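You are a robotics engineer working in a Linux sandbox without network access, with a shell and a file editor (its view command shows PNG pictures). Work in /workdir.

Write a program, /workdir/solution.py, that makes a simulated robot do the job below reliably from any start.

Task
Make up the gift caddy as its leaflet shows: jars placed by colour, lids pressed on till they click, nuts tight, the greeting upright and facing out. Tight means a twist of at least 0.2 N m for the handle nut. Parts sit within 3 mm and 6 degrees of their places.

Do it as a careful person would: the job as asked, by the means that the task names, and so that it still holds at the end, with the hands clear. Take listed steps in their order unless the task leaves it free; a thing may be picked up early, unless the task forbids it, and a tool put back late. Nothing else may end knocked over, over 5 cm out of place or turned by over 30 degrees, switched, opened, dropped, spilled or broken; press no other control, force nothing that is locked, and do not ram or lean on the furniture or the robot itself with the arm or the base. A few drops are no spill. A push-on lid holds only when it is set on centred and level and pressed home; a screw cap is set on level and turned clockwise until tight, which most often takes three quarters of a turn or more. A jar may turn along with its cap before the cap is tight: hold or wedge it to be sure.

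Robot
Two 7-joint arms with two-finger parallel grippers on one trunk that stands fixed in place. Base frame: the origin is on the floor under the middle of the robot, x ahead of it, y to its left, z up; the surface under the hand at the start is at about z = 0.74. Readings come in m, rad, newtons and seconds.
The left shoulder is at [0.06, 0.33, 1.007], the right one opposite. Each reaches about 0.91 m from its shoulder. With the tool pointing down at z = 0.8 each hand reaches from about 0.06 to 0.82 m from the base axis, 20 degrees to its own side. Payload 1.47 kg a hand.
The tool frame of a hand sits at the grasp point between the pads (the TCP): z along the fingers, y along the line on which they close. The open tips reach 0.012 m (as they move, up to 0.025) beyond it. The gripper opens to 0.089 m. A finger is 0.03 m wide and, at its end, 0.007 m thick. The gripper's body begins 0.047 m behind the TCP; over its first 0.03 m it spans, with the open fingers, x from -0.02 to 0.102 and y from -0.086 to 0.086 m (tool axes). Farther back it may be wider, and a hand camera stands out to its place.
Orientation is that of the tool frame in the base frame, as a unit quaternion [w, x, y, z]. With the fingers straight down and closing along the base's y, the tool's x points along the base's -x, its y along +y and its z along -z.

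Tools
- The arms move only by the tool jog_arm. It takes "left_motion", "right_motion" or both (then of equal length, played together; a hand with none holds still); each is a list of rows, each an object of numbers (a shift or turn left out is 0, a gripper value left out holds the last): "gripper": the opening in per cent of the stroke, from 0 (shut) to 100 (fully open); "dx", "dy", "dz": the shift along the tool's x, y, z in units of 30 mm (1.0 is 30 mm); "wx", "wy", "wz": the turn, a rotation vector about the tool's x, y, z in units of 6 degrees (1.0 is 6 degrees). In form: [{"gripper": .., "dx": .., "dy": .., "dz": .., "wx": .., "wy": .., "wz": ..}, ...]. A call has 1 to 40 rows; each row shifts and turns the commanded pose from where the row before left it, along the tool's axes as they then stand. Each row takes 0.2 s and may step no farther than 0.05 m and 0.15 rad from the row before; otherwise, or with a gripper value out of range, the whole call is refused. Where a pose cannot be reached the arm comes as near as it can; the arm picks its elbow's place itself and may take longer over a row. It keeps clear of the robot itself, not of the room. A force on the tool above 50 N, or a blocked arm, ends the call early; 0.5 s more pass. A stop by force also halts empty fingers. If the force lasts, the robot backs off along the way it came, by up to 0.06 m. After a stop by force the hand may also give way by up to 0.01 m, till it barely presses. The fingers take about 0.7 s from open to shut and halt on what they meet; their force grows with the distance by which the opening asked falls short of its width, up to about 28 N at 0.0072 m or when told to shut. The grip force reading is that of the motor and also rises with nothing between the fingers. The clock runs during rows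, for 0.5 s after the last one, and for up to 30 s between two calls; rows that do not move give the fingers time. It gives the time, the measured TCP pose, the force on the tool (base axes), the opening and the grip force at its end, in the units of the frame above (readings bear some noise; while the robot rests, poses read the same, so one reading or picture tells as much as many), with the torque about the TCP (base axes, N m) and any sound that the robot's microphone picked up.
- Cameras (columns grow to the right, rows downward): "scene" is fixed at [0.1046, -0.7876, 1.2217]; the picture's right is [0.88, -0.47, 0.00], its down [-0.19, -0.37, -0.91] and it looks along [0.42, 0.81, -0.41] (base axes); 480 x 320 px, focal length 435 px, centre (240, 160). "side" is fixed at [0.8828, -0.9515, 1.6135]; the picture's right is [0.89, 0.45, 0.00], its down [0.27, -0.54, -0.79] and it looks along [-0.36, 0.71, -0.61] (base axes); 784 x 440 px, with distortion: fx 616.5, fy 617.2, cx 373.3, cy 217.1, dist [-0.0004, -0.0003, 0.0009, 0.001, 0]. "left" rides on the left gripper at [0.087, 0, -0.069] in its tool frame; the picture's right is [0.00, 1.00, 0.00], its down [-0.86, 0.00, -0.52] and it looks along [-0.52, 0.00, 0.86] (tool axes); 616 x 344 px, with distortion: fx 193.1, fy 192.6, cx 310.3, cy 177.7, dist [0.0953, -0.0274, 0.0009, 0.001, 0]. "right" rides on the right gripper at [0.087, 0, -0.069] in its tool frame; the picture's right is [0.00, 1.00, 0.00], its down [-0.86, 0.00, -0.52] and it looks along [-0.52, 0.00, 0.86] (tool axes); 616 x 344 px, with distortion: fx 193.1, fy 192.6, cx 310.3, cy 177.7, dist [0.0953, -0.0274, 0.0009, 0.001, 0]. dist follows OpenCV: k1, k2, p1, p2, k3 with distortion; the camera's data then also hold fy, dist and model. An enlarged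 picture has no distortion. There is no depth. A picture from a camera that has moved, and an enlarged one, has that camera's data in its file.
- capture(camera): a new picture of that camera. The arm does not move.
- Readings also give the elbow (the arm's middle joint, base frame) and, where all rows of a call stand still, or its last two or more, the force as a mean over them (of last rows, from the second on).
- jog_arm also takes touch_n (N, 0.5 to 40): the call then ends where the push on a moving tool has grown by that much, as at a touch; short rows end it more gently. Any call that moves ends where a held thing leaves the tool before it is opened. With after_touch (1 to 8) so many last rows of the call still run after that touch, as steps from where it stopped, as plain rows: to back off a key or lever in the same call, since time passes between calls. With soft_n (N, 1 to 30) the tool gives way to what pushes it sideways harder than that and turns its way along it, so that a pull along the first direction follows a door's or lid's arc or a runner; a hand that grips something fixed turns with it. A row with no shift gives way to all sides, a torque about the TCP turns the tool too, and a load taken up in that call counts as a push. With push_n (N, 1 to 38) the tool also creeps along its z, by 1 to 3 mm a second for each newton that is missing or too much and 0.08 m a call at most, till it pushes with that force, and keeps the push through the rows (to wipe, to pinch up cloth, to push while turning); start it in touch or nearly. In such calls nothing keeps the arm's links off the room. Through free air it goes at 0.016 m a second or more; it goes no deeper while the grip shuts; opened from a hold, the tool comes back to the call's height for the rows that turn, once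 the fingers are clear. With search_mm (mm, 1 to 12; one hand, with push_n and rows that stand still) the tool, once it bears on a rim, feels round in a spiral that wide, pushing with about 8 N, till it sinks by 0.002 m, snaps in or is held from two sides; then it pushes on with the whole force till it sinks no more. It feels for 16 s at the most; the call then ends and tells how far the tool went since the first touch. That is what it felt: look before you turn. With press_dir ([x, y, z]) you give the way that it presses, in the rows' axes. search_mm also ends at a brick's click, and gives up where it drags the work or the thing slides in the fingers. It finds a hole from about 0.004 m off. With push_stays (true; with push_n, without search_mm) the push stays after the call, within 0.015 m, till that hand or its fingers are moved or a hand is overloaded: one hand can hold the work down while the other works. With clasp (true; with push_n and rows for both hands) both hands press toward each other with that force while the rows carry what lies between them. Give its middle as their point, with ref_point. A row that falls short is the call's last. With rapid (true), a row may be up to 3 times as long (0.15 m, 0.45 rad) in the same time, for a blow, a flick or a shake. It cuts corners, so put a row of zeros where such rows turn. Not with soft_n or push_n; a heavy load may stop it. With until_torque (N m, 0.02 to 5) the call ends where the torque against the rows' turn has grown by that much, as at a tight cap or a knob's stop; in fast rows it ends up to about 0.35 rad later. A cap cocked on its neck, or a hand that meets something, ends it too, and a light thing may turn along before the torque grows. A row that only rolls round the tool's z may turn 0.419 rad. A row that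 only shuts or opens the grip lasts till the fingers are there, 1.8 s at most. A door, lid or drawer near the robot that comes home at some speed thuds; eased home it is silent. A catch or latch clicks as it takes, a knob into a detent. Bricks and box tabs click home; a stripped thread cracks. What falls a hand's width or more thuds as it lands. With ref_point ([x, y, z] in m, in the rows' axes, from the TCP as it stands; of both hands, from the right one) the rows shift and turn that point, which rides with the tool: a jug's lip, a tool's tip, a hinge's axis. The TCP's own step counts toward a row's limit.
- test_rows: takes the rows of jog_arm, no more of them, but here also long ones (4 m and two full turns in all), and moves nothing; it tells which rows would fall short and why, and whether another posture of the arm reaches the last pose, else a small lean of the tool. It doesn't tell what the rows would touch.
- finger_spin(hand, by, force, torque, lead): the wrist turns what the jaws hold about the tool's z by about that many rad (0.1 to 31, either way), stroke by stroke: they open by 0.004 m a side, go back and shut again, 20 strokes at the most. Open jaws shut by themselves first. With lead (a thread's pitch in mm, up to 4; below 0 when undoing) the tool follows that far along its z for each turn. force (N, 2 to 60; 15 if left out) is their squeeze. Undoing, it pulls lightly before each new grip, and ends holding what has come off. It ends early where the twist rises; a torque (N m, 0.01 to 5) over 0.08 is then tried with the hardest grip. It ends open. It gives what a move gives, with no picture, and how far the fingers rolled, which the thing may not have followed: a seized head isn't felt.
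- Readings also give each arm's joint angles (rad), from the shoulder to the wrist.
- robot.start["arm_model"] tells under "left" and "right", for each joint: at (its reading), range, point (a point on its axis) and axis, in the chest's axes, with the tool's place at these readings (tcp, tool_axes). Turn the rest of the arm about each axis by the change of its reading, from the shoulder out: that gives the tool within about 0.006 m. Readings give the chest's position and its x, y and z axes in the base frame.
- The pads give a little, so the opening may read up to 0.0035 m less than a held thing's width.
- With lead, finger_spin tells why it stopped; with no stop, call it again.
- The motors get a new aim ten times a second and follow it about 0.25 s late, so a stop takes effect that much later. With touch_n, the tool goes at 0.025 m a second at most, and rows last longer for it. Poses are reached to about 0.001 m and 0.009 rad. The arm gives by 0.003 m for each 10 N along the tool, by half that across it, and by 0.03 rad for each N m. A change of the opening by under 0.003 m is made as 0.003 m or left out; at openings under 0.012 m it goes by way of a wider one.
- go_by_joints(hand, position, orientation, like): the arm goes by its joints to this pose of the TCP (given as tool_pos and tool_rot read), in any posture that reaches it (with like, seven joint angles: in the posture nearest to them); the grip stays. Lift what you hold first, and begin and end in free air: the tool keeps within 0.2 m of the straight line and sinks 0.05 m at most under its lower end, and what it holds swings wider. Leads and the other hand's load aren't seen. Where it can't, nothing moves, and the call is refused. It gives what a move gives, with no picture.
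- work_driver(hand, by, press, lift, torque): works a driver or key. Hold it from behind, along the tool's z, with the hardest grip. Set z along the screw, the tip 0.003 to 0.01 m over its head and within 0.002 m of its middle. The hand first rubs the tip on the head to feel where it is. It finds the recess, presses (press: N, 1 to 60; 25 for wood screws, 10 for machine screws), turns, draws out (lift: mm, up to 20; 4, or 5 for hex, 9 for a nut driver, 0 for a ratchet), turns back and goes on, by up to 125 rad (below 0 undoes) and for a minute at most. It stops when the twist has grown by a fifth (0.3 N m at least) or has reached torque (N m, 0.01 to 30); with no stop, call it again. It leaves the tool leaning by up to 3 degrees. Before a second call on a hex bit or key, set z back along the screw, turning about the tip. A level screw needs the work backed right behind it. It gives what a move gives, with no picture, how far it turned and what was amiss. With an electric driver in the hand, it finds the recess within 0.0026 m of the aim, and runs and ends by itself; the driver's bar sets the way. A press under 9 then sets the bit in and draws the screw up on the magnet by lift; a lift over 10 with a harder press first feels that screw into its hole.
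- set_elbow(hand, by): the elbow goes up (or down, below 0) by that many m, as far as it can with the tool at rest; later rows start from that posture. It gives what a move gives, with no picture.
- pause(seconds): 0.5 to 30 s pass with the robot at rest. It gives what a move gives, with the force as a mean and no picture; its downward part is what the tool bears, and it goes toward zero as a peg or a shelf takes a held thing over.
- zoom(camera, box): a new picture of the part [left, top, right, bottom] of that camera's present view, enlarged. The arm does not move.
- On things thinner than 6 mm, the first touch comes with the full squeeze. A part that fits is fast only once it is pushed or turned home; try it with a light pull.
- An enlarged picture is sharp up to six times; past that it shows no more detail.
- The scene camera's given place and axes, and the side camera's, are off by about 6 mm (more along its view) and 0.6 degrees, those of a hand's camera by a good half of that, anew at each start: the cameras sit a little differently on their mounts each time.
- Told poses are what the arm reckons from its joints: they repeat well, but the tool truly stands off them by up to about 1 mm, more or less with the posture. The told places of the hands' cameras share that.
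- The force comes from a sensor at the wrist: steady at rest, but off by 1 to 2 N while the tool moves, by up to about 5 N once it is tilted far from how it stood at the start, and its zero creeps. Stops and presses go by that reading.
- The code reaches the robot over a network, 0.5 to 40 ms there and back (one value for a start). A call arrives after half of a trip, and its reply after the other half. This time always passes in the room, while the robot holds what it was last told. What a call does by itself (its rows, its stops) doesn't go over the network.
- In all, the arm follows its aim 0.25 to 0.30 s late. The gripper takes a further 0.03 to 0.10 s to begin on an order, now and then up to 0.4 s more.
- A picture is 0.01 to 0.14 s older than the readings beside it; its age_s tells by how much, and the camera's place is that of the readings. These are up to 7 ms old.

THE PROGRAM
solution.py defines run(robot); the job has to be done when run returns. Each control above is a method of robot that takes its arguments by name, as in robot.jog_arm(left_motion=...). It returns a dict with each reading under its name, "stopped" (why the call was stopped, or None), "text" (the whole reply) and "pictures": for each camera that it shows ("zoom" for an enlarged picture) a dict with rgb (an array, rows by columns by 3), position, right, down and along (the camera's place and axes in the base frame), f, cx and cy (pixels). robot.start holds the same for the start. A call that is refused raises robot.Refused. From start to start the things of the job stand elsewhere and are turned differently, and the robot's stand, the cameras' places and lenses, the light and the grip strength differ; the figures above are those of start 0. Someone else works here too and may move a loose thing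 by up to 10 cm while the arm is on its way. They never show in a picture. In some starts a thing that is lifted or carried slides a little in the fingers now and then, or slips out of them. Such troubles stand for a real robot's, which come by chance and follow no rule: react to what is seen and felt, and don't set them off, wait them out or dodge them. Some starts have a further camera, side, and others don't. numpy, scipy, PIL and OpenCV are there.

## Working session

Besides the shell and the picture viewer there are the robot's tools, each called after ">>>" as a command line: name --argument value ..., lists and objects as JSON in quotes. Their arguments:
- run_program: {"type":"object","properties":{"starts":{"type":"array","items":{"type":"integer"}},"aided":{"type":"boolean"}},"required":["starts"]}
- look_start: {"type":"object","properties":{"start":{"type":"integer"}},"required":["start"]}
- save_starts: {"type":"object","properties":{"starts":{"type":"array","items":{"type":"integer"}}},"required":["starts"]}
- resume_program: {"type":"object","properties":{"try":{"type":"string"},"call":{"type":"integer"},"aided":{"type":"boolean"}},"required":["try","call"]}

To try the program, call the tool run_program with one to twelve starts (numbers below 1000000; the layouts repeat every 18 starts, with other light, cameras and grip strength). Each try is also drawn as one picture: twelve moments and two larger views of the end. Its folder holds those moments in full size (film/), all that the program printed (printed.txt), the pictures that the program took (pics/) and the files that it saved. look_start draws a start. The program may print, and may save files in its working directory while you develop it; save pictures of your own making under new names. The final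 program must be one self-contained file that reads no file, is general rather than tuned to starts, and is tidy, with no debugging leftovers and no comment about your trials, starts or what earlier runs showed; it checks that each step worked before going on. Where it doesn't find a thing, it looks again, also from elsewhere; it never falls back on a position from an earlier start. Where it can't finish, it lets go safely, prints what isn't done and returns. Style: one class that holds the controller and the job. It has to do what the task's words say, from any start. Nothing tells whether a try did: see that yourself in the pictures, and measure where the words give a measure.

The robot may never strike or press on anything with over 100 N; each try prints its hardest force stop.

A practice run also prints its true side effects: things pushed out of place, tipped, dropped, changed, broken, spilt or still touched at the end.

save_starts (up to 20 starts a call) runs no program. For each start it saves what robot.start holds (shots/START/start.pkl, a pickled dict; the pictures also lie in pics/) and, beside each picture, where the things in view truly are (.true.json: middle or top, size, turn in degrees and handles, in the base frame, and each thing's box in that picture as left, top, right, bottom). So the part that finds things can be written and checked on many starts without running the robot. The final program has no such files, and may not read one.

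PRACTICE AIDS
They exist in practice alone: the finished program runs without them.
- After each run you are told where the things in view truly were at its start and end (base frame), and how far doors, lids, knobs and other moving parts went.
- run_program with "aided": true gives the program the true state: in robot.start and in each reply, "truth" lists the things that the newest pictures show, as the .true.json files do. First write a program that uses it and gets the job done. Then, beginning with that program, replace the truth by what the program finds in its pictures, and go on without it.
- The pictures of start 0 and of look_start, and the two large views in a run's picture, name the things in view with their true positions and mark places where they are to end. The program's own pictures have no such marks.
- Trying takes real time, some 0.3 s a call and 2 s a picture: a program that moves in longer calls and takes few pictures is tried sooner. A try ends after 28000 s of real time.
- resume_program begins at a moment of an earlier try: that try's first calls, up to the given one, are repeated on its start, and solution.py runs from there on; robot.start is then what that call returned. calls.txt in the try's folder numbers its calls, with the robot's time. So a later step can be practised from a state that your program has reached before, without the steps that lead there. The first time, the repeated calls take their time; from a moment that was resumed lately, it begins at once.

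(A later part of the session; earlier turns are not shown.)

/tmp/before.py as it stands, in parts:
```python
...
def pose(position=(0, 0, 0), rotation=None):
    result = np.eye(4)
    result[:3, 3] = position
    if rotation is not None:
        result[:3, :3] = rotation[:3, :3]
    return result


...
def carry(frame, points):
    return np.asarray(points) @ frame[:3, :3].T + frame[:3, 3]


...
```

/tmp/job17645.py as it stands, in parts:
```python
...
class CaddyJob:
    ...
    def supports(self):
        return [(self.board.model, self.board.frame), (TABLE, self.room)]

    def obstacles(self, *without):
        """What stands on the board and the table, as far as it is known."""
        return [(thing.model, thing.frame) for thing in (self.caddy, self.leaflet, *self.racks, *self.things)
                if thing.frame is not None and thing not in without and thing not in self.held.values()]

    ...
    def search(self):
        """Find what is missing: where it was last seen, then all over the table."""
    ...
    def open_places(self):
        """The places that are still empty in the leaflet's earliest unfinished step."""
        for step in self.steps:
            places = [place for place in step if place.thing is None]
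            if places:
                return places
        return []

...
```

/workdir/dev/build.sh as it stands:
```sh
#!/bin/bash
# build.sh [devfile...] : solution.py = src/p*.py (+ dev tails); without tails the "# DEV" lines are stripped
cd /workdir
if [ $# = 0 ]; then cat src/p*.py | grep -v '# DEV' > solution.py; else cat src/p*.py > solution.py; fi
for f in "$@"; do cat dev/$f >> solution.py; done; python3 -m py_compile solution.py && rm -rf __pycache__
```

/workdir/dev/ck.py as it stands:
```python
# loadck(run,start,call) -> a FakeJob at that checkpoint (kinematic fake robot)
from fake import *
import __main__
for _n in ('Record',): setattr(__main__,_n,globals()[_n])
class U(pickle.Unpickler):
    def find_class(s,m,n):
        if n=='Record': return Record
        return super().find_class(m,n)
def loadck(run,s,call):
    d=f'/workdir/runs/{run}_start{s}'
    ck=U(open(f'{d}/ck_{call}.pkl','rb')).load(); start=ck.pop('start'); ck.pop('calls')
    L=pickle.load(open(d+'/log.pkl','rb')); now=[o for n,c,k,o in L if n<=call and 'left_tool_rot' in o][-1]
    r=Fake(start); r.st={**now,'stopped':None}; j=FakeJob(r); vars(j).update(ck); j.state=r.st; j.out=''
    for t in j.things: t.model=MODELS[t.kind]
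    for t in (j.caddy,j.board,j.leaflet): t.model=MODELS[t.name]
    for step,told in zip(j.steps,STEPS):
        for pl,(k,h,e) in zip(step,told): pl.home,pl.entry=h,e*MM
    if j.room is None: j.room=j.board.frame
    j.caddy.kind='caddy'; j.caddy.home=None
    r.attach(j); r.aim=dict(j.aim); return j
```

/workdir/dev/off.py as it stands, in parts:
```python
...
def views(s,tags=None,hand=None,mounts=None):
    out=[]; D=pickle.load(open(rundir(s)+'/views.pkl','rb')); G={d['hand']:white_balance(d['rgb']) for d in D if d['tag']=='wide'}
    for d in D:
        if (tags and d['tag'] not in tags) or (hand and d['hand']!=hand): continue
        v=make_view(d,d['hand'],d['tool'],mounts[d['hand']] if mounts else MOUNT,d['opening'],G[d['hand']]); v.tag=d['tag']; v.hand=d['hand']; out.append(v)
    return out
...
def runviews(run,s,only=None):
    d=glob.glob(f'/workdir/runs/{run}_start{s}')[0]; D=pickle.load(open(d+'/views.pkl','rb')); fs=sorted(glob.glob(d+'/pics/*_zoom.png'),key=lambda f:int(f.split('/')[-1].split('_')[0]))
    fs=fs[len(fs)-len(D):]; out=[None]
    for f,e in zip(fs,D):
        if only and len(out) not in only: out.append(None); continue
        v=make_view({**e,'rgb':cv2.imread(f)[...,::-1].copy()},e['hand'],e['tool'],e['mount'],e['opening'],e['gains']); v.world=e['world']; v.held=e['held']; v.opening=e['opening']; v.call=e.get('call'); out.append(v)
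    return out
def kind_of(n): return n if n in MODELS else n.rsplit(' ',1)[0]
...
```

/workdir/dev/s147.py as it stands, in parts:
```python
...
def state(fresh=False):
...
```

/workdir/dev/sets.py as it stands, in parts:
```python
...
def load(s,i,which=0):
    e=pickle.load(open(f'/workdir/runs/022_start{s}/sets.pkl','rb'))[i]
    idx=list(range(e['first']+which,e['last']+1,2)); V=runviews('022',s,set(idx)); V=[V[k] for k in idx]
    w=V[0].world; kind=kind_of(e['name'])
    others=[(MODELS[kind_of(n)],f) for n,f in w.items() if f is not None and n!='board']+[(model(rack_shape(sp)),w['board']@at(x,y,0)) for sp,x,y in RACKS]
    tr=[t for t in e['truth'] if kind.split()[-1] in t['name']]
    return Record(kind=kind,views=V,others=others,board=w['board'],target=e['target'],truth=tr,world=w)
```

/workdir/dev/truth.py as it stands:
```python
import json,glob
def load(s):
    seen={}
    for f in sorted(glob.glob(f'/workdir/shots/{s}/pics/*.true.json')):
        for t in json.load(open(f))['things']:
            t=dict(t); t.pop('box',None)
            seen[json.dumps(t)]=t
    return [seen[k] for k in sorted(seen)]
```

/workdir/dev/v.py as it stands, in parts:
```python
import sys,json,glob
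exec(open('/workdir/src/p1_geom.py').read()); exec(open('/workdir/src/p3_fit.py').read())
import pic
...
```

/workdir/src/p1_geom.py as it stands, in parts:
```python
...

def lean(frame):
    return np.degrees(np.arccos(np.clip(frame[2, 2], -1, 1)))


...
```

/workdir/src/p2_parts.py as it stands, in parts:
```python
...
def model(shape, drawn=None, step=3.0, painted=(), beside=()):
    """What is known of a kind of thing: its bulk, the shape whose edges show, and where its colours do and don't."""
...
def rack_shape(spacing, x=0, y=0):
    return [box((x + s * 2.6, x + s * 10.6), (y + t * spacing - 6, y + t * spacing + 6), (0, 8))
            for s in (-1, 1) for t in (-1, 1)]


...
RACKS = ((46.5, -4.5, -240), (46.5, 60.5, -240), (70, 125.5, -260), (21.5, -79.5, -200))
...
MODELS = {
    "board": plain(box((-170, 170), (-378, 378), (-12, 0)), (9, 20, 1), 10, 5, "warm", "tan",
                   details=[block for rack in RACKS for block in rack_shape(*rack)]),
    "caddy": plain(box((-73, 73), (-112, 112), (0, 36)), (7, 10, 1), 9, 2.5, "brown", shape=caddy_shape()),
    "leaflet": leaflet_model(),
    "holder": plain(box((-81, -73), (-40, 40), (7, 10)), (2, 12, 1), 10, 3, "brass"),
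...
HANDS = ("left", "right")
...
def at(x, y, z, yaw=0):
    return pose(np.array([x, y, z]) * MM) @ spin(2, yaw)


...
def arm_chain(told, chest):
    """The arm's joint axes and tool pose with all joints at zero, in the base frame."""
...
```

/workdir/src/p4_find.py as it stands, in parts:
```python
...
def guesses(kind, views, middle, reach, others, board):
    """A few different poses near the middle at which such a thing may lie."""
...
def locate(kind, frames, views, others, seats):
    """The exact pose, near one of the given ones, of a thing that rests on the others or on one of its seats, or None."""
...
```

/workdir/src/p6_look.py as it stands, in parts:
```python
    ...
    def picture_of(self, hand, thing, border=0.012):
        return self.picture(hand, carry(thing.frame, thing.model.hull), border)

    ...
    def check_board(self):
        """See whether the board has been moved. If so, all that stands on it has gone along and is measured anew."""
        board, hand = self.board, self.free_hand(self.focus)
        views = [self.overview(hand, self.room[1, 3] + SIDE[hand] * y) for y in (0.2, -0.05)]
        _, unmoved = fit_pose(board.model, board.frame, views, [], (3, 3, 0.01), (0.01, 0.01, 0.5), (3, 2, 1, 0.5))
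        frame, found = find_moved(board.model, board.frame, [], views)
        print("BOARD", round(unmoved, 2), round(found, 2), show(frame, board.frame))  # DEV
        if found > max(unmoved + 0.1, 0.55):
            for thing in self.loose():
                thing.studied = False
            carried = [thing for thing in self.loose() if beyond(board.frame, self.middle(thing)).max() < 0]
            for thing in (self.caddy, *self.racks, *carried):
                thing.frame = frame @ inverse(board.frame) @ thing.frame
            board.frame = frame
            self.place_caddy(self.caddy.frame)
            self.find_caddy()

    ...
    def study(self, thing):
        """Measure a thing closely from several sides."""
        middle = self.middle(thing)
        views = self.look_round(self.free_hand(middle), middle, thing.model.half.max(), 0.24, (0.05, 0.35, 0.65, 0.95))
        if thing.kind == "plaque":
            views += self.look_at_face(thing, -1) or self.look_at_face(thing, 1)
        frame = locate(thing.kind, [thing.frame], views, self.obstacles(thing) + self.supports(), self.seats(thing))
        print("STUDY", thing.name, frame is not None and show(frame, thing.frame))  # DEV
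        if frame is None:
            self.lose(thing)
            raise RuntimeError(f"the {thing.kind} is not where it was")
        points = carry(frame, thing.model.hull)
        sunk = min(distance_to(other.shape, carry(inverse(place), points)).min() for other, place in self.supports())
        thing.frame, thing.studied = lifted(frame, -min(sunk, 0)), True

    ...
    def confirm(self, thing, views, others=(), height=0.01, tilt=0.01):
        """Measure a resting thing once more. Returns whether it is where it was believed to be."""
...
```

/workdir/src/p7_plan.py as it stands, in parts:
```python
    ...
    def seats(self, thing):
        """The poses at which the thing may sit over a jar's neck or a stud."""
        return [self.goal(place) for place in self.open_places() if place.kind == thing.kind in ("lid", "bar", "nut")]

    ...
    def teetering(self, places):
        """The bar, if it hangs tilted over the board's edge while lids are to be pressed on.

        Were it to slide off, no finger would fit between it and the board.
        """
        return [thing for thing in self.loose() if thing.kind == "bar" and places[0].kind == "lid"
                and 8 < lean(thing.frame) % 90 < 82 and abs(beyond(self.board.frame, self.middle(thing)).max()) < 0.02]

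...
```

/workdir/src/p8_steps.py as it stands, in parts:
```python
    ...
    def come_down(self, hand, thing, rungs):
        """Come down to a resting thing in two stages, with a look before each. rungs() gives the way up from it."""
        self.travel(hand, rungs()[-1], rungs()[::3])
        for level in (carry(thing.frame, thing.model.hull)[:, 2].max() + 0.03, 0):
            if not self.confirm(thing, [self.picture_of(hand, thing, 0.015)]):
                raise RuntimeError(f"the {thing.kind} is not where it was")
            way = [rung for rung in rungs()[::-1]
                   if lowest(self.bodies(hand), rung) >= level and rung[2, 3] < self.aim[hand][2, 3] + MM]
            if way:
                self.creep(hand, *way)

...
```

```bash
cd /workdir/dev; cat tail.py | cut -c1-200; tail -5 ../runs/040_start147/calls.txt; sed -n 16,62p ../src/p5_control.py
```

```text
# ---- dev
import pickle, traceback, time, os
np.set_printoptions(suppress=True, linewidth=200)
def show(a, b):
    return str(np.r_[(a[:3, 3] - b[:3, 3]) * 1e3, np.degrees(turn_vector(a @ inverse(b)))].round(1).tolist()).replace(',', '')
def sounds(st):
    return [st['heard']] if st.get('heard') else []
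VIEWS = []; LOG = []; TIMES = Counter(); CALLS = Counter()
_picture = CaddyJob.picture
def picture(self, hand, *a, **k):
    v = _picture(self, hand, *a, **k)
    VIEWS.append(dict(hand=hand, f=v.f, cx=v.centre[0] + .5, cy=v.centre[1] + .5, tool=v.tool, opening=self.opening(hand), mount=self.mount[hand], gains=v.gains, call=sum(CALLS.values()),
        world={t.name: t.frame for t in (self.board, self.caddy, self.leaflet, *self.things)},
        held=self.held[hand] and (self.held[hand].name, self.held[hand].in_hand)))
    print(f"[{len(VIEWS)}]", end=" ")
    return v
CaddyJob.picture = picture
class Timed:
    def __init__(s, r): s.r = r; s.start = r.start; s.Refused = r.Refused
    def __getattr__(s, n):
        def f(**k):
            t = time.time()
            try:
                out = getattr(s.r, n)(**k)
                LOG.append((sum(CALLS.values()) + 1, n, {a: b for a, b in k.items() if 'motion' not in a}, {a: b for a, b in out.items() if a != 'pictures'}))
                for l in sounds(out): print('SOUND', sum(CALLS.values()) + 1, l[:200])
                return out
            finally: TIMES[n] += time.time() - t; CALLS[n] += 1
        return f
def checkpoint(j):
    n = sum(CALLS.values()); print('CK', n, end=' ')
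    pickle.dump({**{k: v for k, v in vars(j).items() if k not in ('robot', 'state', 'plans', 'survey')}, 'start': {**j.robot.start, 'pictures': {h: j.robot.start['pictures'][h] for h in HANDS}}, 'call
def run(robot):
    robot = Timed(robot); t0 = time.time(); now = robot.start
    if now['clock'] > 5:
        ck = pickle.load(open('/workdir/dev/ck.pkl', 'rb')); robot.start = ck.pop('start'); CALLS['before'] = ck.pop('calls')
        j = CaddyJob(robot); vars(j).update(ck); j.state = now; j.survey = lambda attempt: None
        for t in j.things: t.model = MODELS[t.kind]
        j.room = j.board.frame if j.room is None else j.room; j.board.model = MODELS['board']
        j.caddy.model = MODELS['caddy']; j.caddy.kind = 'caddy'; j.caddy.home = None
        for step, told in zip(j.steps, STEPS):
            for pl, (k, h, e) in zip(step, told): pl.home, pl.entry = h, e * MM
    else:
        j = CaddyJob(robot)
    try:
        j.work()
    except Exception:
        print(traceback.format_exc()[-700:])
    pickle.dump(LOG, open('log.pkl', 'wb'))
    pickle.dump(VIEWS, open('views.pkl', 'wb'))
    print('END', j.state['clock'], round(time.time() - t0), {k: (CALLS[k], round(v)) for k, v in TIMES.items()})
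    print('.' * 40 + '\n' + ' ' * 2500)
915 1703.0 s jog_arm
916 1703.0 s zoom
917 1708.3 s jog_arm
918 1711.3 s jog_arm
919 1712.5 s go_by_joints
class CaddyJob:
    """Drives the two arms through the leaflet's steps. A step that goes wrong raises RuntimeError."""

    def __init__(self, robot):
        self.robot = robot
        self.state = robot.start
        chest = pose(self.state["chest position"])
        self.chains = {hand: arm_chain(self.state["arm_model"][hand], chest) for hand in HANDS}
        self.aim = {hand: self.tool(hand) for hand in HANDS}
        self.aim_exact = dict.fromkeys(HANDS, False)
        self.mount = dict.fromkeys(HANDS, MOUNT)
        self.gains = {}
        self.held = dict.fromkeys(HANDS)
        self.board = Record(name="board", model=MODELS["board"], frame=None)
        self.caddy = Record(name="caddy", kind="caddy", model=MODELS["caddy"], frame=None, home=None)
        self.leaflet = Record(name="leaflet", model=MODELS["leaflet"], frame=None)
        self.room = None
        self.racks = []
        self.things = [Record(name=f"{kind} {i}", kind=kind, model=MODELS[kind], frame=None, last_seen=None, home=None,
                              studied=False, fastened=False, grasp=None, in_hand=None, put=None,
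                              tries=0, bumps=0, slides=0, troubles=0)
                       for i, (kind, _, _) in enumerate(sum(STEPS, []))]
        self.steps = [[Record(name=f"place {i}", kind=kind, anchor=self.caddy, home=home, entry=entry * MM, thing=None)
                       for i, (kind, home, entry) in enumerate(step)] for step in STEPS]
        self.focus = np.array([0.55, 0.0, BOARD_TOP])
        self.in_doubt = False
        self.margin = 2 * MM
        self.sweeps = 0
        self.failures = Counter()
        self.plans = {}

    # ------------------------------------------------------------ readings and the room

    def call(self, control, **arguments):
        """Use one of the robot's controls, and notice if a hand has lost its load. Returns why it stopped, or None."""
        try:
            self.state = getattr(self.robot, control)(**arguments)
        except self.robot.Refused as refusal:
            raise RuntimeError(f"{control} was refused: {refusal}") from None
        stopped = self.state["stopped"]
        for hand, thing in self.held.items():
            if thing and ("left the tool" in (stopped or "") or self.opening(hand) < max(thing.grasp.width - 0.008, MM)):
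                self.lose_aim(hand)
                self.held[hand], thing.frame = None, self.tool(hand) @ thing.in_hand
                self.lose(thing)
                raise RuntimeError(f"the {thing.kind} slipped out")
        return stopped
```

>>> save_starts --starts '[147]'

```text
shots/147: start.pkl, pics/000_scene.true.json, pics/000_right.true.json, pics/000_left.true.json, pics/000_side.true.json
```

```bash
cd /workdir/dev; sed -i "s/        for t in j.things: t.model = MODELS\[t.kind\]/        if j.aim is None: j.aim = {h: j.tool(h) for h in HANDS}; j.aim_exact = dict.fromkeys(HANDS, False)\n&/" tail.py; cat > mk147.py <<'E'
from s147 import *
j,nut=state(); st=pickle.load(open('/workdir/shots/147/start.pkl','rb'))
j.chains={h:arm_chain(st['arm_model'][h],pose(st['chest position'])) for h in HANDS}
ck={k:v for k,v in vars(j).items() if k not in('robot','state','plans','survey','out')}
ck.update(aim=None,failures=Counter(),calls=919,start={**st,'pictures':{h:st['pictures'][h] for h in HANDS}})
pickle.dump(ck,open('ck.pkl','wb')); P([(p.kind,p.home[1,3]) for p in j.open_places()],Record)
E
python3 mk147.py | cut -c1-200; cd ..; dev/build.sh tail.py
```

```text
[('nut', np.float64(0.108))] <class 'types.SimpleNamespace'>
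```

>>> resume_program --try "040_start147" --call 919

```text
start 147: the program ran to its end; ended at 2828 s after 519 calls; force stops 0; side effects: none; picture: runs/042_start147/film.png
truly, at the start (base frame, m): gift caddy middle [0.57, 0.12, 0.825], turned -90.0 degrees; long divider middle [0.67, -0.14, 0.77], turned -90.0 degrees; short divider middle [0.605, -0.12, 0.77], turned -90.0 degrees; short divider middle [0.54, -0.12, 0.77], turned -90.0 degrees; plain roll jar middle [0.588, 0.369, 0.782], turned -90.0 degrees; plain roll jar middle [0.684, 0.489, 0.782], turned 13.0 degrees; seaweed roll jar middle [0.673, 0.283, 0.782], turned -90.0 degrees; seaweed roll jar middle [0.588, 0.455, 0.782], turned -90.0 degrees; chilli roll jar middle [0.588, 0.283, 0.782], turned -90.0 degrees; chilli roll jar middle [0.712, 0.405, 0.782], turned 26.0 degrees; carrying bar middle [0.425, 0.12, 0.758], turned -90.0 degrees; greeting plaque middle [0.465, -0.08, 0.774], turned -90.0 degrees; handle nut middle [0.387, -0.118, 0.759], turned 131.0 degrees; handle nut middle [0.392, -0.184, 0.759], turned -124.0 degrees; jar lid middle [0.372, 0.362, 0.758], turned -15.0 degrees; jar lid middle [0.503, 0.455, 0.759], turned -90.0 degrees
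truly, at the end (base frame, m): gift caddy middle [0.571, 0.119, 0.825], turned -90.0 degrees; long divider middle [0.576, 0.119, 0.778], turned -90.0 degrees; short divider middle [0.577, 0.153, 0.778], turned 180.0 degrees; short divider middle [0.576, 0.085, 0.778], turned 180.0 degrees; plain roll jar middle [0.542, 0.188, 0.79], turned -53.0 degrees; plain roll jar middle [0.61, 0.187, 0.79], turned -44.0 degrees; seaweed roll jar middle [0.542, 0.119, 0.79], turned -178.0 degrees; seaweed roll jar middle [0.61, 0.119, 0.79], turned -146.0 degrees; chilli roll jar middle [0.541, 0.052, 0.79], turned -129.0 degrees; chilli roll jar middle [0.609, 0.05, 0.79], turned 34.0 degrees; carrying bar middle [0.576, 0.12, 0.883], turned -91.0 degrees; greeting plaque middle [0.5, 0.119, 0.782], turned -91.0 degrees; handle nut middle [0.577, 0.227, 0.896], turned -143.0 degrees; handle nut middle [0.575, 0.012, 0.896], turned -62.0 degrees; jar lid middle [0.609, 0.05, 0.817], turned 27.0 degrees; jar lid middle [0.61, 0.119, 0.817], turned -150.0 degrees
```

```bash
cd /workdir; grep -v "^ *LOC\|^SOUND\|^  W\|^ *$" runs/042_start147/printed.txt | sed 's/\[[0-9]*\] //g' | grep -o "PLAN.*\|LEG.*\|Setback.*\|GRIP.*\|STUDY.*\|FOUND.*\|The nut.*\|In place.*\|Not in.*\|LOWER.*\|HELD [0-9.]* \[[^]]*\]\| @.*" | cut -c1-120 | head -90
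```

```text
PLAN 1712.5 nut 16 right 21
GRIP right nut 16 28.7 [-0.9 -0.2 -0.1 0.2 0.0 0.1]
LEG 1733.3 right rest
HELD 0.74 [0.3 -0.2 -0.0 -0.1 8.4 0.0]
LOWER stopped in row 14  [0.2 -0.1 -2.0 -0.0 0.0 0.2] [0.0, -0.4, -1.2]
STUDY nut 16 [3.4 6.5 -19.3 29.6 159.7 62.4]
PLAN 1776.6 nut 16 left 180
Setback: the nut is not where it was
 @work>advance>fetch>come_down
PLAN 1832.0 nut 16 left 180
Setback: the nut is not where it was
 @work>advance>fetch>come_down
PLAN 1888.7 nut 16 left 180
Setback: the nut is not where it was
 @work>advance>fetch>come_down
PLAN 1946.6 nut 16 left 180
Setback: the nut is not where it was
 @work>advance>fetch>come_down
PLAN 2006.7 nut 16 left 180
Setback: the nut is not where it was
 @work>advance>fetch>come_down
PLAN 2065.4 nut 16 left 180
Setback: the nut is not where it was
 @work>advance>fetch>come_down
PLAN 2124.4 nut 16 left 180
Setback: the nut is not where it was
 @work>advance>fetch>come_down
PLAN 2174.9 nut 16 left 180
GRIP left nut 16 0.0 [0.0 0.0 0.0 0.0 0.0 0.0]
Setback: the fingers missed the nut
 @work>advance>fetch>grip
FOUND nut 16 (array([430.,  31., 759.]), 180)
STUDY nut 16 [-0.2 0.0 -0.0 -0.0 -0.0 -0.0]
PLAN 2262.8 nut 16 right 35
GRIP right nut 16 27.3 [-0.4 -0.1 0.9 -0.1 0.1 -0.1]
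LEG 2292.3 right handover
HELD 0.63 [0.5 0.3 2.7 -0.1 1.1 0.0]
GRIP left nut 16 27.3 [-0.7 0.1 0.2 0.1 0.0 -0.1]
LEG 2333.0 left place
HELD 0.77 [1.2 -0.2 1.9 -0.1 1.9 0.0]
LOWER stopped in row 8 ( [0.1 -0.2 7.7 -0.1 -0.0 0.0] [-0.6, 0.5, 0.4]
The nut is tight at 0.24 N m
In place: nut, within 0.5 mm
STUDY plaque 18 False
Setback: the plaque is not where it was
 @work>advance>study
FOUND plaque 18 (array([467., -80., 771.]), 7)
STUDY plaque 18 [-0.0 -0.1 0.2 0.0 -0.0 -0.1]
PLAN 2704.3 plaque 18 right 180
GRIP right plaque 18 4.1 [-0.1 -0.0 -0.0 0.0 0.0 0.0]
LEG 2738.4 right place
HELD 0.89 [-0.0 0.1 0.2 -0.1 0.8 -0.1]
HELD 0.95 [-0.5 0.2 0.4 -0.0 -0.0 0.0]
LOWER stopped in row 19  [0.4 0.0 -0.2 -0.3 -0.1 -0.0] [0.3, -0.6, -0.1]
STUDY plaque 18 [-0.2 -1.1 -1.3 0.2 -0.1 0.1]
In place: plaque, within 1.4 mm
Not in place: nothing
```

```bash
cd /workdir; grep -n "LOC\|CONFIRM nut\|STUDY nut\|FOUND nut\|Setback" runs/042_start147/printed.txt | sed 's/\[[0-9]*\] //g; s/TRACK [0-9.]* \[[^]]*\] //g' | cut -c1-110 | sed -n '1,22p;36,62p'; cat dev/see.py | head -20
```

```text
2:CONFIRM nut 16 0.63 [0.4 2.0 -0.0 -0.0 -0.0 -0.9]
3:CONFIRM nut 16 0.68 [0.5 -0.3 -0.0 -0.0 -0.0 -0.6]
7:CK 935   LOC nut 0.44 0.56 0.0 896 [424.1  30.6 764.1] 154 False
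8:  LOC nut 0.5 0.59 5.0 637 [424.2  31.1 757.1] 25 False
9:STUDY nut 16 [3.4 6.5 -19.3 29.6 159.7 62.4]
11:CONFIRM nut 16 0.58 [0.2 0.0 -0.0 -0.0 -0.0 -0.4]
12:CONFIRM nut 16 0.45 [-0.4 -0.3 -0.0 0.0 -0.0 -0.2]
13:Setback: the nut is not where it was
17:CONFIRM nut 16 0.58 [1.1 -0.7 -0.0 -0.0 -0.0 -2.3]
20:CONFIRM nut 16 0.57 [-1.1 0.6 -0.0 -0.0 0.0 0.2]
21:CONFIRM nut 16 0.46 [-0.2 -0.8 -0.0 -0.0 0.0 0.3]
22:Setback: the nut is not where it was
26:CONFIRM nut 16 0.53 [1.2 -0.4 -0.0 -0.0 -0.0 -1.4]
29:CONFIRM nut 16 0.54 [-1.1 0.4 -0.0 -0.0 -0.0 -0.3]
30:CONFIRM nut 16 0.42 [-0.5 0.1 0.0 -0.0 0.0 -0.4]
31:Setback: the nut is not where it was
35:CONFIRM nut 16 0.54 [0.9 -0.6 -0.0 -0.0 -0.0 -2.5]
38:CONFIRM nut 16 0.55 [-0.7 0.6 -0.0 -0.0 0.0 -0.0]
39:CONFIRM nut 16 0.44 [-0.2 -1.0 -0.0 0.0 0.0 0.6]
40:Setback: the nut is not where it was
44:CONFIRM nut 16 0.56 [0.8 -0.8 -0.0 -0.0 0.0 -1.4]
47:CONFIRM nut 16 0.53 [-0.5 0.4 -0.0 -0.0 0.0 0.1]
80:CONFIRM nut 16 0.47 [1.7 -1.4 0.0 -0.0 -0.0 -0.7]
82:  LOC nut 0.73 0.44 5.9 730 [429.5  31.5 753.6] 4 False
83:  LOC nut 0.79 0.4 0.0 1346 [429.6  31.3 759. ] 180 True
84:  LOC nut 0.69 0.41 5.8 1353 [430.3  29.8 759.6] 146 False
85:  LOC nut 0.72 0.46 6.0 994 [429.2  31.7 756.4] 33 False
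86:  LOC nut 0.68 0.43 1.5 1341 [428.8  30.1 760.5] 167 False
87:  LOC nut 0.73 0.44 6.0 731 [429.6  31.6 753.6] 4 False
88:  LOC nut 0.53 0.32 3.1 1028 [494.5 146.3 772. ] 97 False
89:  LOC nut 0.51 0.34 4.6 980 [495.4 146.8 777.1] 80 False
90:  LOC nut 0.82 0.43 5.0 859 [429.4  31.4 754.5] 4 False
91:  LOC nut 0.78 0.4 0.0 1347 [429.6  31.4 759. ] 180 True
92:  LOC nut 0.72 0.48 5.8 986 [429.8  31.4 756.3] 32 False
93:  LOC nut 0.65 0.44 5.4 1332 [427.5  31.  759.9] 148 False
94:FOUND nut 16 (array([430.,  31., 759.]), 180)
95:CK 1185   LOC nut 0.77 0.51 0.0 931 [429.5  31.4 759. ] 180 True
96:  LOC nut 0.67 0.52 4.7 627 [430.1  31.4 755.1] 5 False
97:STUDY nut 16 [-0.2 0.0 -0.0 -0.0 -0.0 -0.0]
99:CONFIRM nut 16 0.62 [0.5 -0.0 -0.0 0.0 -0.0 0.0]
100:CONFIRM nut 16 0.64 [-0.1 1.8 -0.0 0.0 -0.0 0.0]
107:ALIGN 0.69 0.1 -0.2 -0.1] CONFIRM nut 16 0.73 [0.9 -0.3 0.0 -0.0 0.0 0.0]
110:CK 1308   LOC plaque 0.49 0.22 0.9 991 [466.1 -79.5 774.5] 4 False
112:Setback: the plaque is not where it was
116:  LOC plaque 0.38 0.15 8.0 1350 [469.3 -79.4 815.9] 2 False
117:  LOC plaque 0.92 0.56 3.3 1048 [467.3 -79.8 770.9] 7 False
118:  LOC plaque 0.93 0.56 3.3 1048 [467.3 -79.8 770.9] 7 False
119:  LOC plaque 0.43 0.15 8.0 1318 [467.7 -79.6 815.5] 174 False
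120:  LOC plaque 0.37 0.05 8.0 1354 [463.3 -79.9 814.5] 18 False
from off import *
# see.py run start cols idx... [r]  (r = raw)
raw=sys.argv[-1]=='r'; a=sys.argv[1:-1] if raw else sys.argv[1:]
V=runviews(a[0],a[1],set(map(int,a[3:])))
sheet([label(V[int(i)].rgb[...,::-1].copy() if raw else drawworld(V[int(i)]),f'{i} c{V[int(i)].call}') for i in a[3:]],int(a[2]))
```

```bash
cd /workdir; grep -n "def lean" -A4 src/p1_geom.py; python3 - <<'E'
import re
p='src/p1_geom.py'; s=open(p).read()
a=s.index('def lean('); b=s.index('\n\n\n',a)+3
s=s[:b]+'''def askew(frame):
    """Whether the frame's z is neither about upright nor about level."""
    return 8 < lean(frame) % 90 < 82


'''+s[b:]
open(p,'w').write(s)
p='src/p7_plan.py'; s=open(p).read()
assert '8 < lean(thing.frame) % 90 < 82' in s
s=s.replace('8 < lean(thing.frame) % 90 < 82','askew(thing.frame)')
open(p,'w').write(s)
p='src/p6_look.py'; s=open(p).read()
old='''        frame = locate(thing.kind, [thing.frame], views, self.obstacles(thing) + self.supports(), self.seats(thing))
'''
assert old in s
s=s.replace(old,'''        frames, others = [thing.frame], self.obstacles(thing) + self.supports()
        if askew(thing.frame):
            frames += guesses(thing.kind, views, middle, thing.model.half.max() + 0.03, others, self.board.frame)
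        frame = locate(thing.kind, frames, views, others, self.seats(thing))
''').replace('"""Measure a thing closely from several sides."""','"""Measure a thing closely from several sides. One that was askew may have settled otherwise."""')
open(p,'w').write(s)
p='src/p8_steps.py'; s=open(p).read()
old='''            if not self.confirm(thing, [self.picture_of(hand, thing, 0.015)]):
'''
assert old in s
s=s.replace(old,old+'''                thing.studied = False
''')
open(p,'w').write(s)
E
grep -n "def runviews" -A10 dev/off.py | cut -c1-220; sed -n 1,8p runs/042_start147/printed.txt | cut -c1-200; grep -c "STUDY" runs/03[5679]*/printed.txt | awk -F: '{s+=$2} END {print s}'
```

```text
79:def lean(frame):
80-    return np.degrees(np.arccos(np.clip(frame[2, 2], -1, 1)))
81-
82-
83-def aimed(axis):
37:def runviews(run,s,only=None):
38-    d=glob.glob(f'/workdir/runs/{run}_start{s}')[0]; D=pickle.load(open(d+'/views.pkl','rb')); fs=sorted(glob.glob(d+'/pics/*_zoom.png'),key=lambda f:int(f.split('/')[-1].split('_')[0]))
39-    fs=fs[len(fs)-len(D):]; out=[None]
40-    for f,e in zip(fs,D):
41-        if only and len(out) not in only: out.append(None); continue
42-        v=make_view({**e,'rgb':cv2.imread(f)[...,::-1].copy()},e['hand'],e['tool'],e['mount'],e['opening'],e['gains']); v.world=e['world']; v.held=e['held']; v.opening=e['opening']; v.call=e.get('call'); out.append(v)
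43-    return out
44-def kind_of(n): return n if n in MODELS else n.rsplit(' ',1)[0]
45-def drawworld(v,k=1):
46-    it=[(MODELS[kind_of(n)],f) for n,f in v.world.items() if f is not None and not (v.held and v.held[0]==n)]
47-    if v.held: it.append((MODELS[kind_of(v.held[0])],v.tool@v.held[1],(0,255,0)))
CK 919 PLAN 1712.5 nut 16 right 21
[1] CONFIRM nut 16 0.63 [0.4 2.0 -0.0 -0.0 -0.0 -0.9]
[2] CONFIRM nut 16 0.68 [0.5 -0.3 -0.0 -0.0 -0.0 -0.6]
GRIP right nut 16 28.7 [-0.9 -0.2 -0.1 0.2 0.0 0.1]
CK 927 LEG 1733.3 right rest
[3] [4] HELD 0.74 [0.3 -0.2 -0.0 -0.1 8.4 0.0] ARRIVE [-0.2 -0.1 0.3 -0.0 0.0 0.2] LOWER stopped in row 14  [0.2 -0.1 -2.0 -0.0 0.0 0.2] [0.0, -0.4, -1.2]
CK 935 [5] [6] [7] [8]   LOC nut 0.44 0.56 0.0 896 [424.1  30.6 764.1] 154 False
  LOC nut 0.5 0.59 5.0 637 [424.2  31.1 757.1] 25 False
355
```

```bash
cd /workdir/dev; cat > t12.py <<'E'
from off import *
import re,builtins; P=builtins.print
print=lambda *a,**k:None
import off; off.print=print
for d in sys.argv[1:]:
    run,s=re.search(r'(\d+)_start(\d+)',d).groups(); txt=open(d+'/printed.txt').read()
    try: D=pickle.load(open(d+'/views.pkl','rb'))
    except Exception: continue
    for m in re.finditer(r'STUDY (\D+ \d+) ',txt):
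        name=m.group(1); k=kind_of(name); seg=txt[txt.rfind('CK ',0,m.start()):m.start()]
        idx=[int(x) for x in re.findall(r'\[(\d+)\] ',seg)][-4-(k=='plaque'):]
        if not idx: continue
        W=D[idx[-1]-1]['world']; fr=W[name]
        if fr is None or not askew(fr): continue
        V=runviews(run,s,set(idx)); V=[V[i] for i in idx]; b=W['board']
        others=[(MODELS[kind_of(n)],f) for n,f in W.items() if f is not None and n!=name]+[(model(rack_shape(sp)),b@at(x,y,0)) for sp,x,y in RACKS]+[(MODELS['table'],b)]
        mid=carry(fr,MODELS[k].middle); t0=time.time()
        a=locate(k,[fr],V,others,[]); n=locate(k,[fr]+guesses(k,V,mid,MODELS[k].half.max()+.03,others,b),V,others,[])
        f=lambda x:None if x is None else ((carry(x,MODELS[k].middle)*1e3).round().astype(int).tolist(),round(lean(x)))
        P(run,s,name,f(fr),'old',f(a),'new',f(n) if f(n)!=f(a) else 'same',round(time.time()-t0),flush=True)
E
grep -n "def supports" -A4 ../src/p5_control.py; python3 t12.py ../runs/042_* ../runs/039_* > /tmp/a.txt 2>&1 & python3 t12.py ../runs/03[678]_* > /tmp/b.txt 2>&1; wait; cut -c1-150 /tmp/a.txt /tmp/b.txt | head -40
```

```text
83:    def supports(self):
84-        return [(self.board.model, self.board.frame), (TABLE, self.room)]
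85-
86-    def obstacles(self, *without):
87-        """What stands on the board and the table, as far as it is known."""
Traceback (most recent call last):
  File "/workdir/dev/t12.py", line 16, in <module>
    others=[(MODELS[kind_of(n)],f) for n,f in W.items() if f is not None and n!=name]+[(model(rack_shape(sp)),b@at(x,y,0)) for sp,x,y in RACKS]+[(MODE
                                                                                                                                                  ~~~~
KeyError: 'table'
Traceback (most recent call last):
  File "/workdir/dev/t12.py", line 16, in <module>
    others=[(MODELS[kind_of(n)],f) for n,f in W.items() if f is not None and n!=name]+[(model(rack_shape(sp)),b@at(x,y,0)) for sp,x,y in RACKS]+[(MODE
                                                                                                                                                  ~~~~
KeyError: 'table'
```

```bash
cd /workdir/dev; sed -i "s/MODELS\['table'\]/TABLE/" t12.py; python3 t12.py ../runs/042_* ../runs/039_* > /tmp/a.txt 2>&1 & python3 t12.py ../runs/03[678]_* > /tmp/b.txt 2>&1; wait; cut -c1-150 /tmp/a.txt /tmp/b.txt | head -40
```

```text
042 147 nut 16 ([424, 29, 763], 159) old ([424, 31, 757], 25) new ([424, 30, 759], 180) 5
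039 127 lid 14 ([493, 551, 755], 22) old ([493, 552, 756], 20) new same 5
039 128 lid 14 ([340, 490, 756], 24) old ([340, 490, 758], 23) new same 5
039 128 nut 17 ([315, -176, 752], 33) old ([314, -177, 750], 30) new same 6
039 130 bar 15 ([312, -27, 748], 31) old ([313, -34, 751], 32) new same 7
039 134 lid 12 ([522, 407, 756], 24) old ([522, 406, 758], 23) new same 5
039 134 lid 14 ([411, 405, 756], 20) old ([411, 406, 758], 24) new same 5
039 134 nut 17 ([389, -369, 752], 36) old ([388, -370, 750], 32) new same 7
039 135 lid 14 ([356, 460, 755], 21) old ([357, 460, 757], 21) new same 5
039 135 nut 17 ([408, -319, 752], 35) old ([408, -320, 750], 31) new same 8
039 138 short divider 1 ([619, 45, 791], 22) old ([619, 45, 790], 22) new same 11
039 141 lid 14 ([287, 396, 756], 23) old ([287, 396, 756], 19) new same 5
039 143 bar 15 ([469, 9, 754], 25) old ([462, 9, 746], 2) new ([462, 9, 748], 180) 8
036 35 nut 16 ([510, -270, 752], 34) old ([508, -271, 749], 30) new same 6
036 35 bar 15 ([470, 9, 755], 27) old ([469, 9, 755], 27) new same 7
036 35 bar 15 ([576, -29, 767], 103) old ([577, -28, 767], 103) new same 6
036 37 lid 14 ([493, 552, 756], 21) old ([493, 552, 756], 20) new ([493, 552, 757], 20) 5
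036 38 lid 14 ([339, 490, 756], 24) old ([339, 490, 758], 23) new same 5
036 38 nut 17 ([315, -176, 753], 31) old ([314, -176, 750], 30) new same 5
036 38 lid 10 ([432, 237, 775], 45) old ([432, 237, 776], 45) new same 5
036 40 lid 14 ([436, 137, 775], 45) old ([436, 137, 776], 45) new same 5
036 40 bar 15 ([312, -33, 749], 31) old ([313, -34, 751], 35) new same 7
036 42 lid 12 ([484, 187, 775], 45) old ([484, 187, 776], 45) new same 4
036 42 nut 16 ([479, -133, 763], 32) old ([478, -133, 762], 38) new same 7
036 44 lid 13 ([522, 407, 755], 24) old ([522, 406, 758], 23) new same 5
036 44 lid 14 ([410, 406, 756], 24) old ([411, 406, 758], 24) new same 5
036 44 nut 17 ([389, -371, 752], 34) old ([388, -371, 749], 32) new same 6
036 45 lid 14 ([357, 460, 756], 21) old ([357, 459, 757], 21) new same 5
036 45 nut 17 ([408, -320, 753], 35) old ([408, -320, 750], 31) new same 6
036 46 lid 14 ([514, 406, 756], 24) old ([514, 406, 758], 24) new same 5
036 47 lid 10 ([484, 135, 775], 45) old ([484, 135, 776], 45) new same 4
036 48 nut 17 ([468, 154, 760], 166) old ([468, 154, 759], 180) new same 5
036 48 nut 17 ([532, -22, 778], 140) old None new ([529, -29, 768], 90) 6
036 51 lid 14 ([287, 396, 757], 23) old ([287, 397, 756], 19) new same 4
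036 51 lid 9 ([380, 136, 774], 44) old ([380, 136, 776], 44) new same 5
037 109 lid 14 ([492, 552, 755], 21) old ([493, 552, 757], 20) new same 6
037 109 lid 14 ([476, 543, 754], 19) old ([476, 543, 756], 18) new same 5
037 109 lid 14 ([481, 547, 754], 19) old ([481, 548, 756], 18) new same 5
037 109 lid 14 ([491, 550, 755], 21) old ([491, 550, 756], 20) new same 6
037 109 lid 14 ([491, 550, 754], 21) old ([491, 550, 757], 20) new same 5
```

```bash
cd /workdir; dev/build.sh; wc -l solution.py; grep -c "DEV" solution.py; awk 'length>130' solution.py | wc -l; cp solution.py old/solution_043.py; (cd dev; python3 fake.py 17 | cut -c1-250)
```

```text
2591 solution.py
0
0
17  | der r r25 r25>rest r13 | jar l l l l10 l l10 | lid l28>rest l l l l l l | bar S4 l | nut l <left gap [-1.4] (['caddy'], array([539., 108., 887.]), 0) @move>jog>call> DRAW[-26.2   9.8   0.   -0.    0.   20. ] r r26>rest S4 l | que S4+1 l S4+1 cl
```

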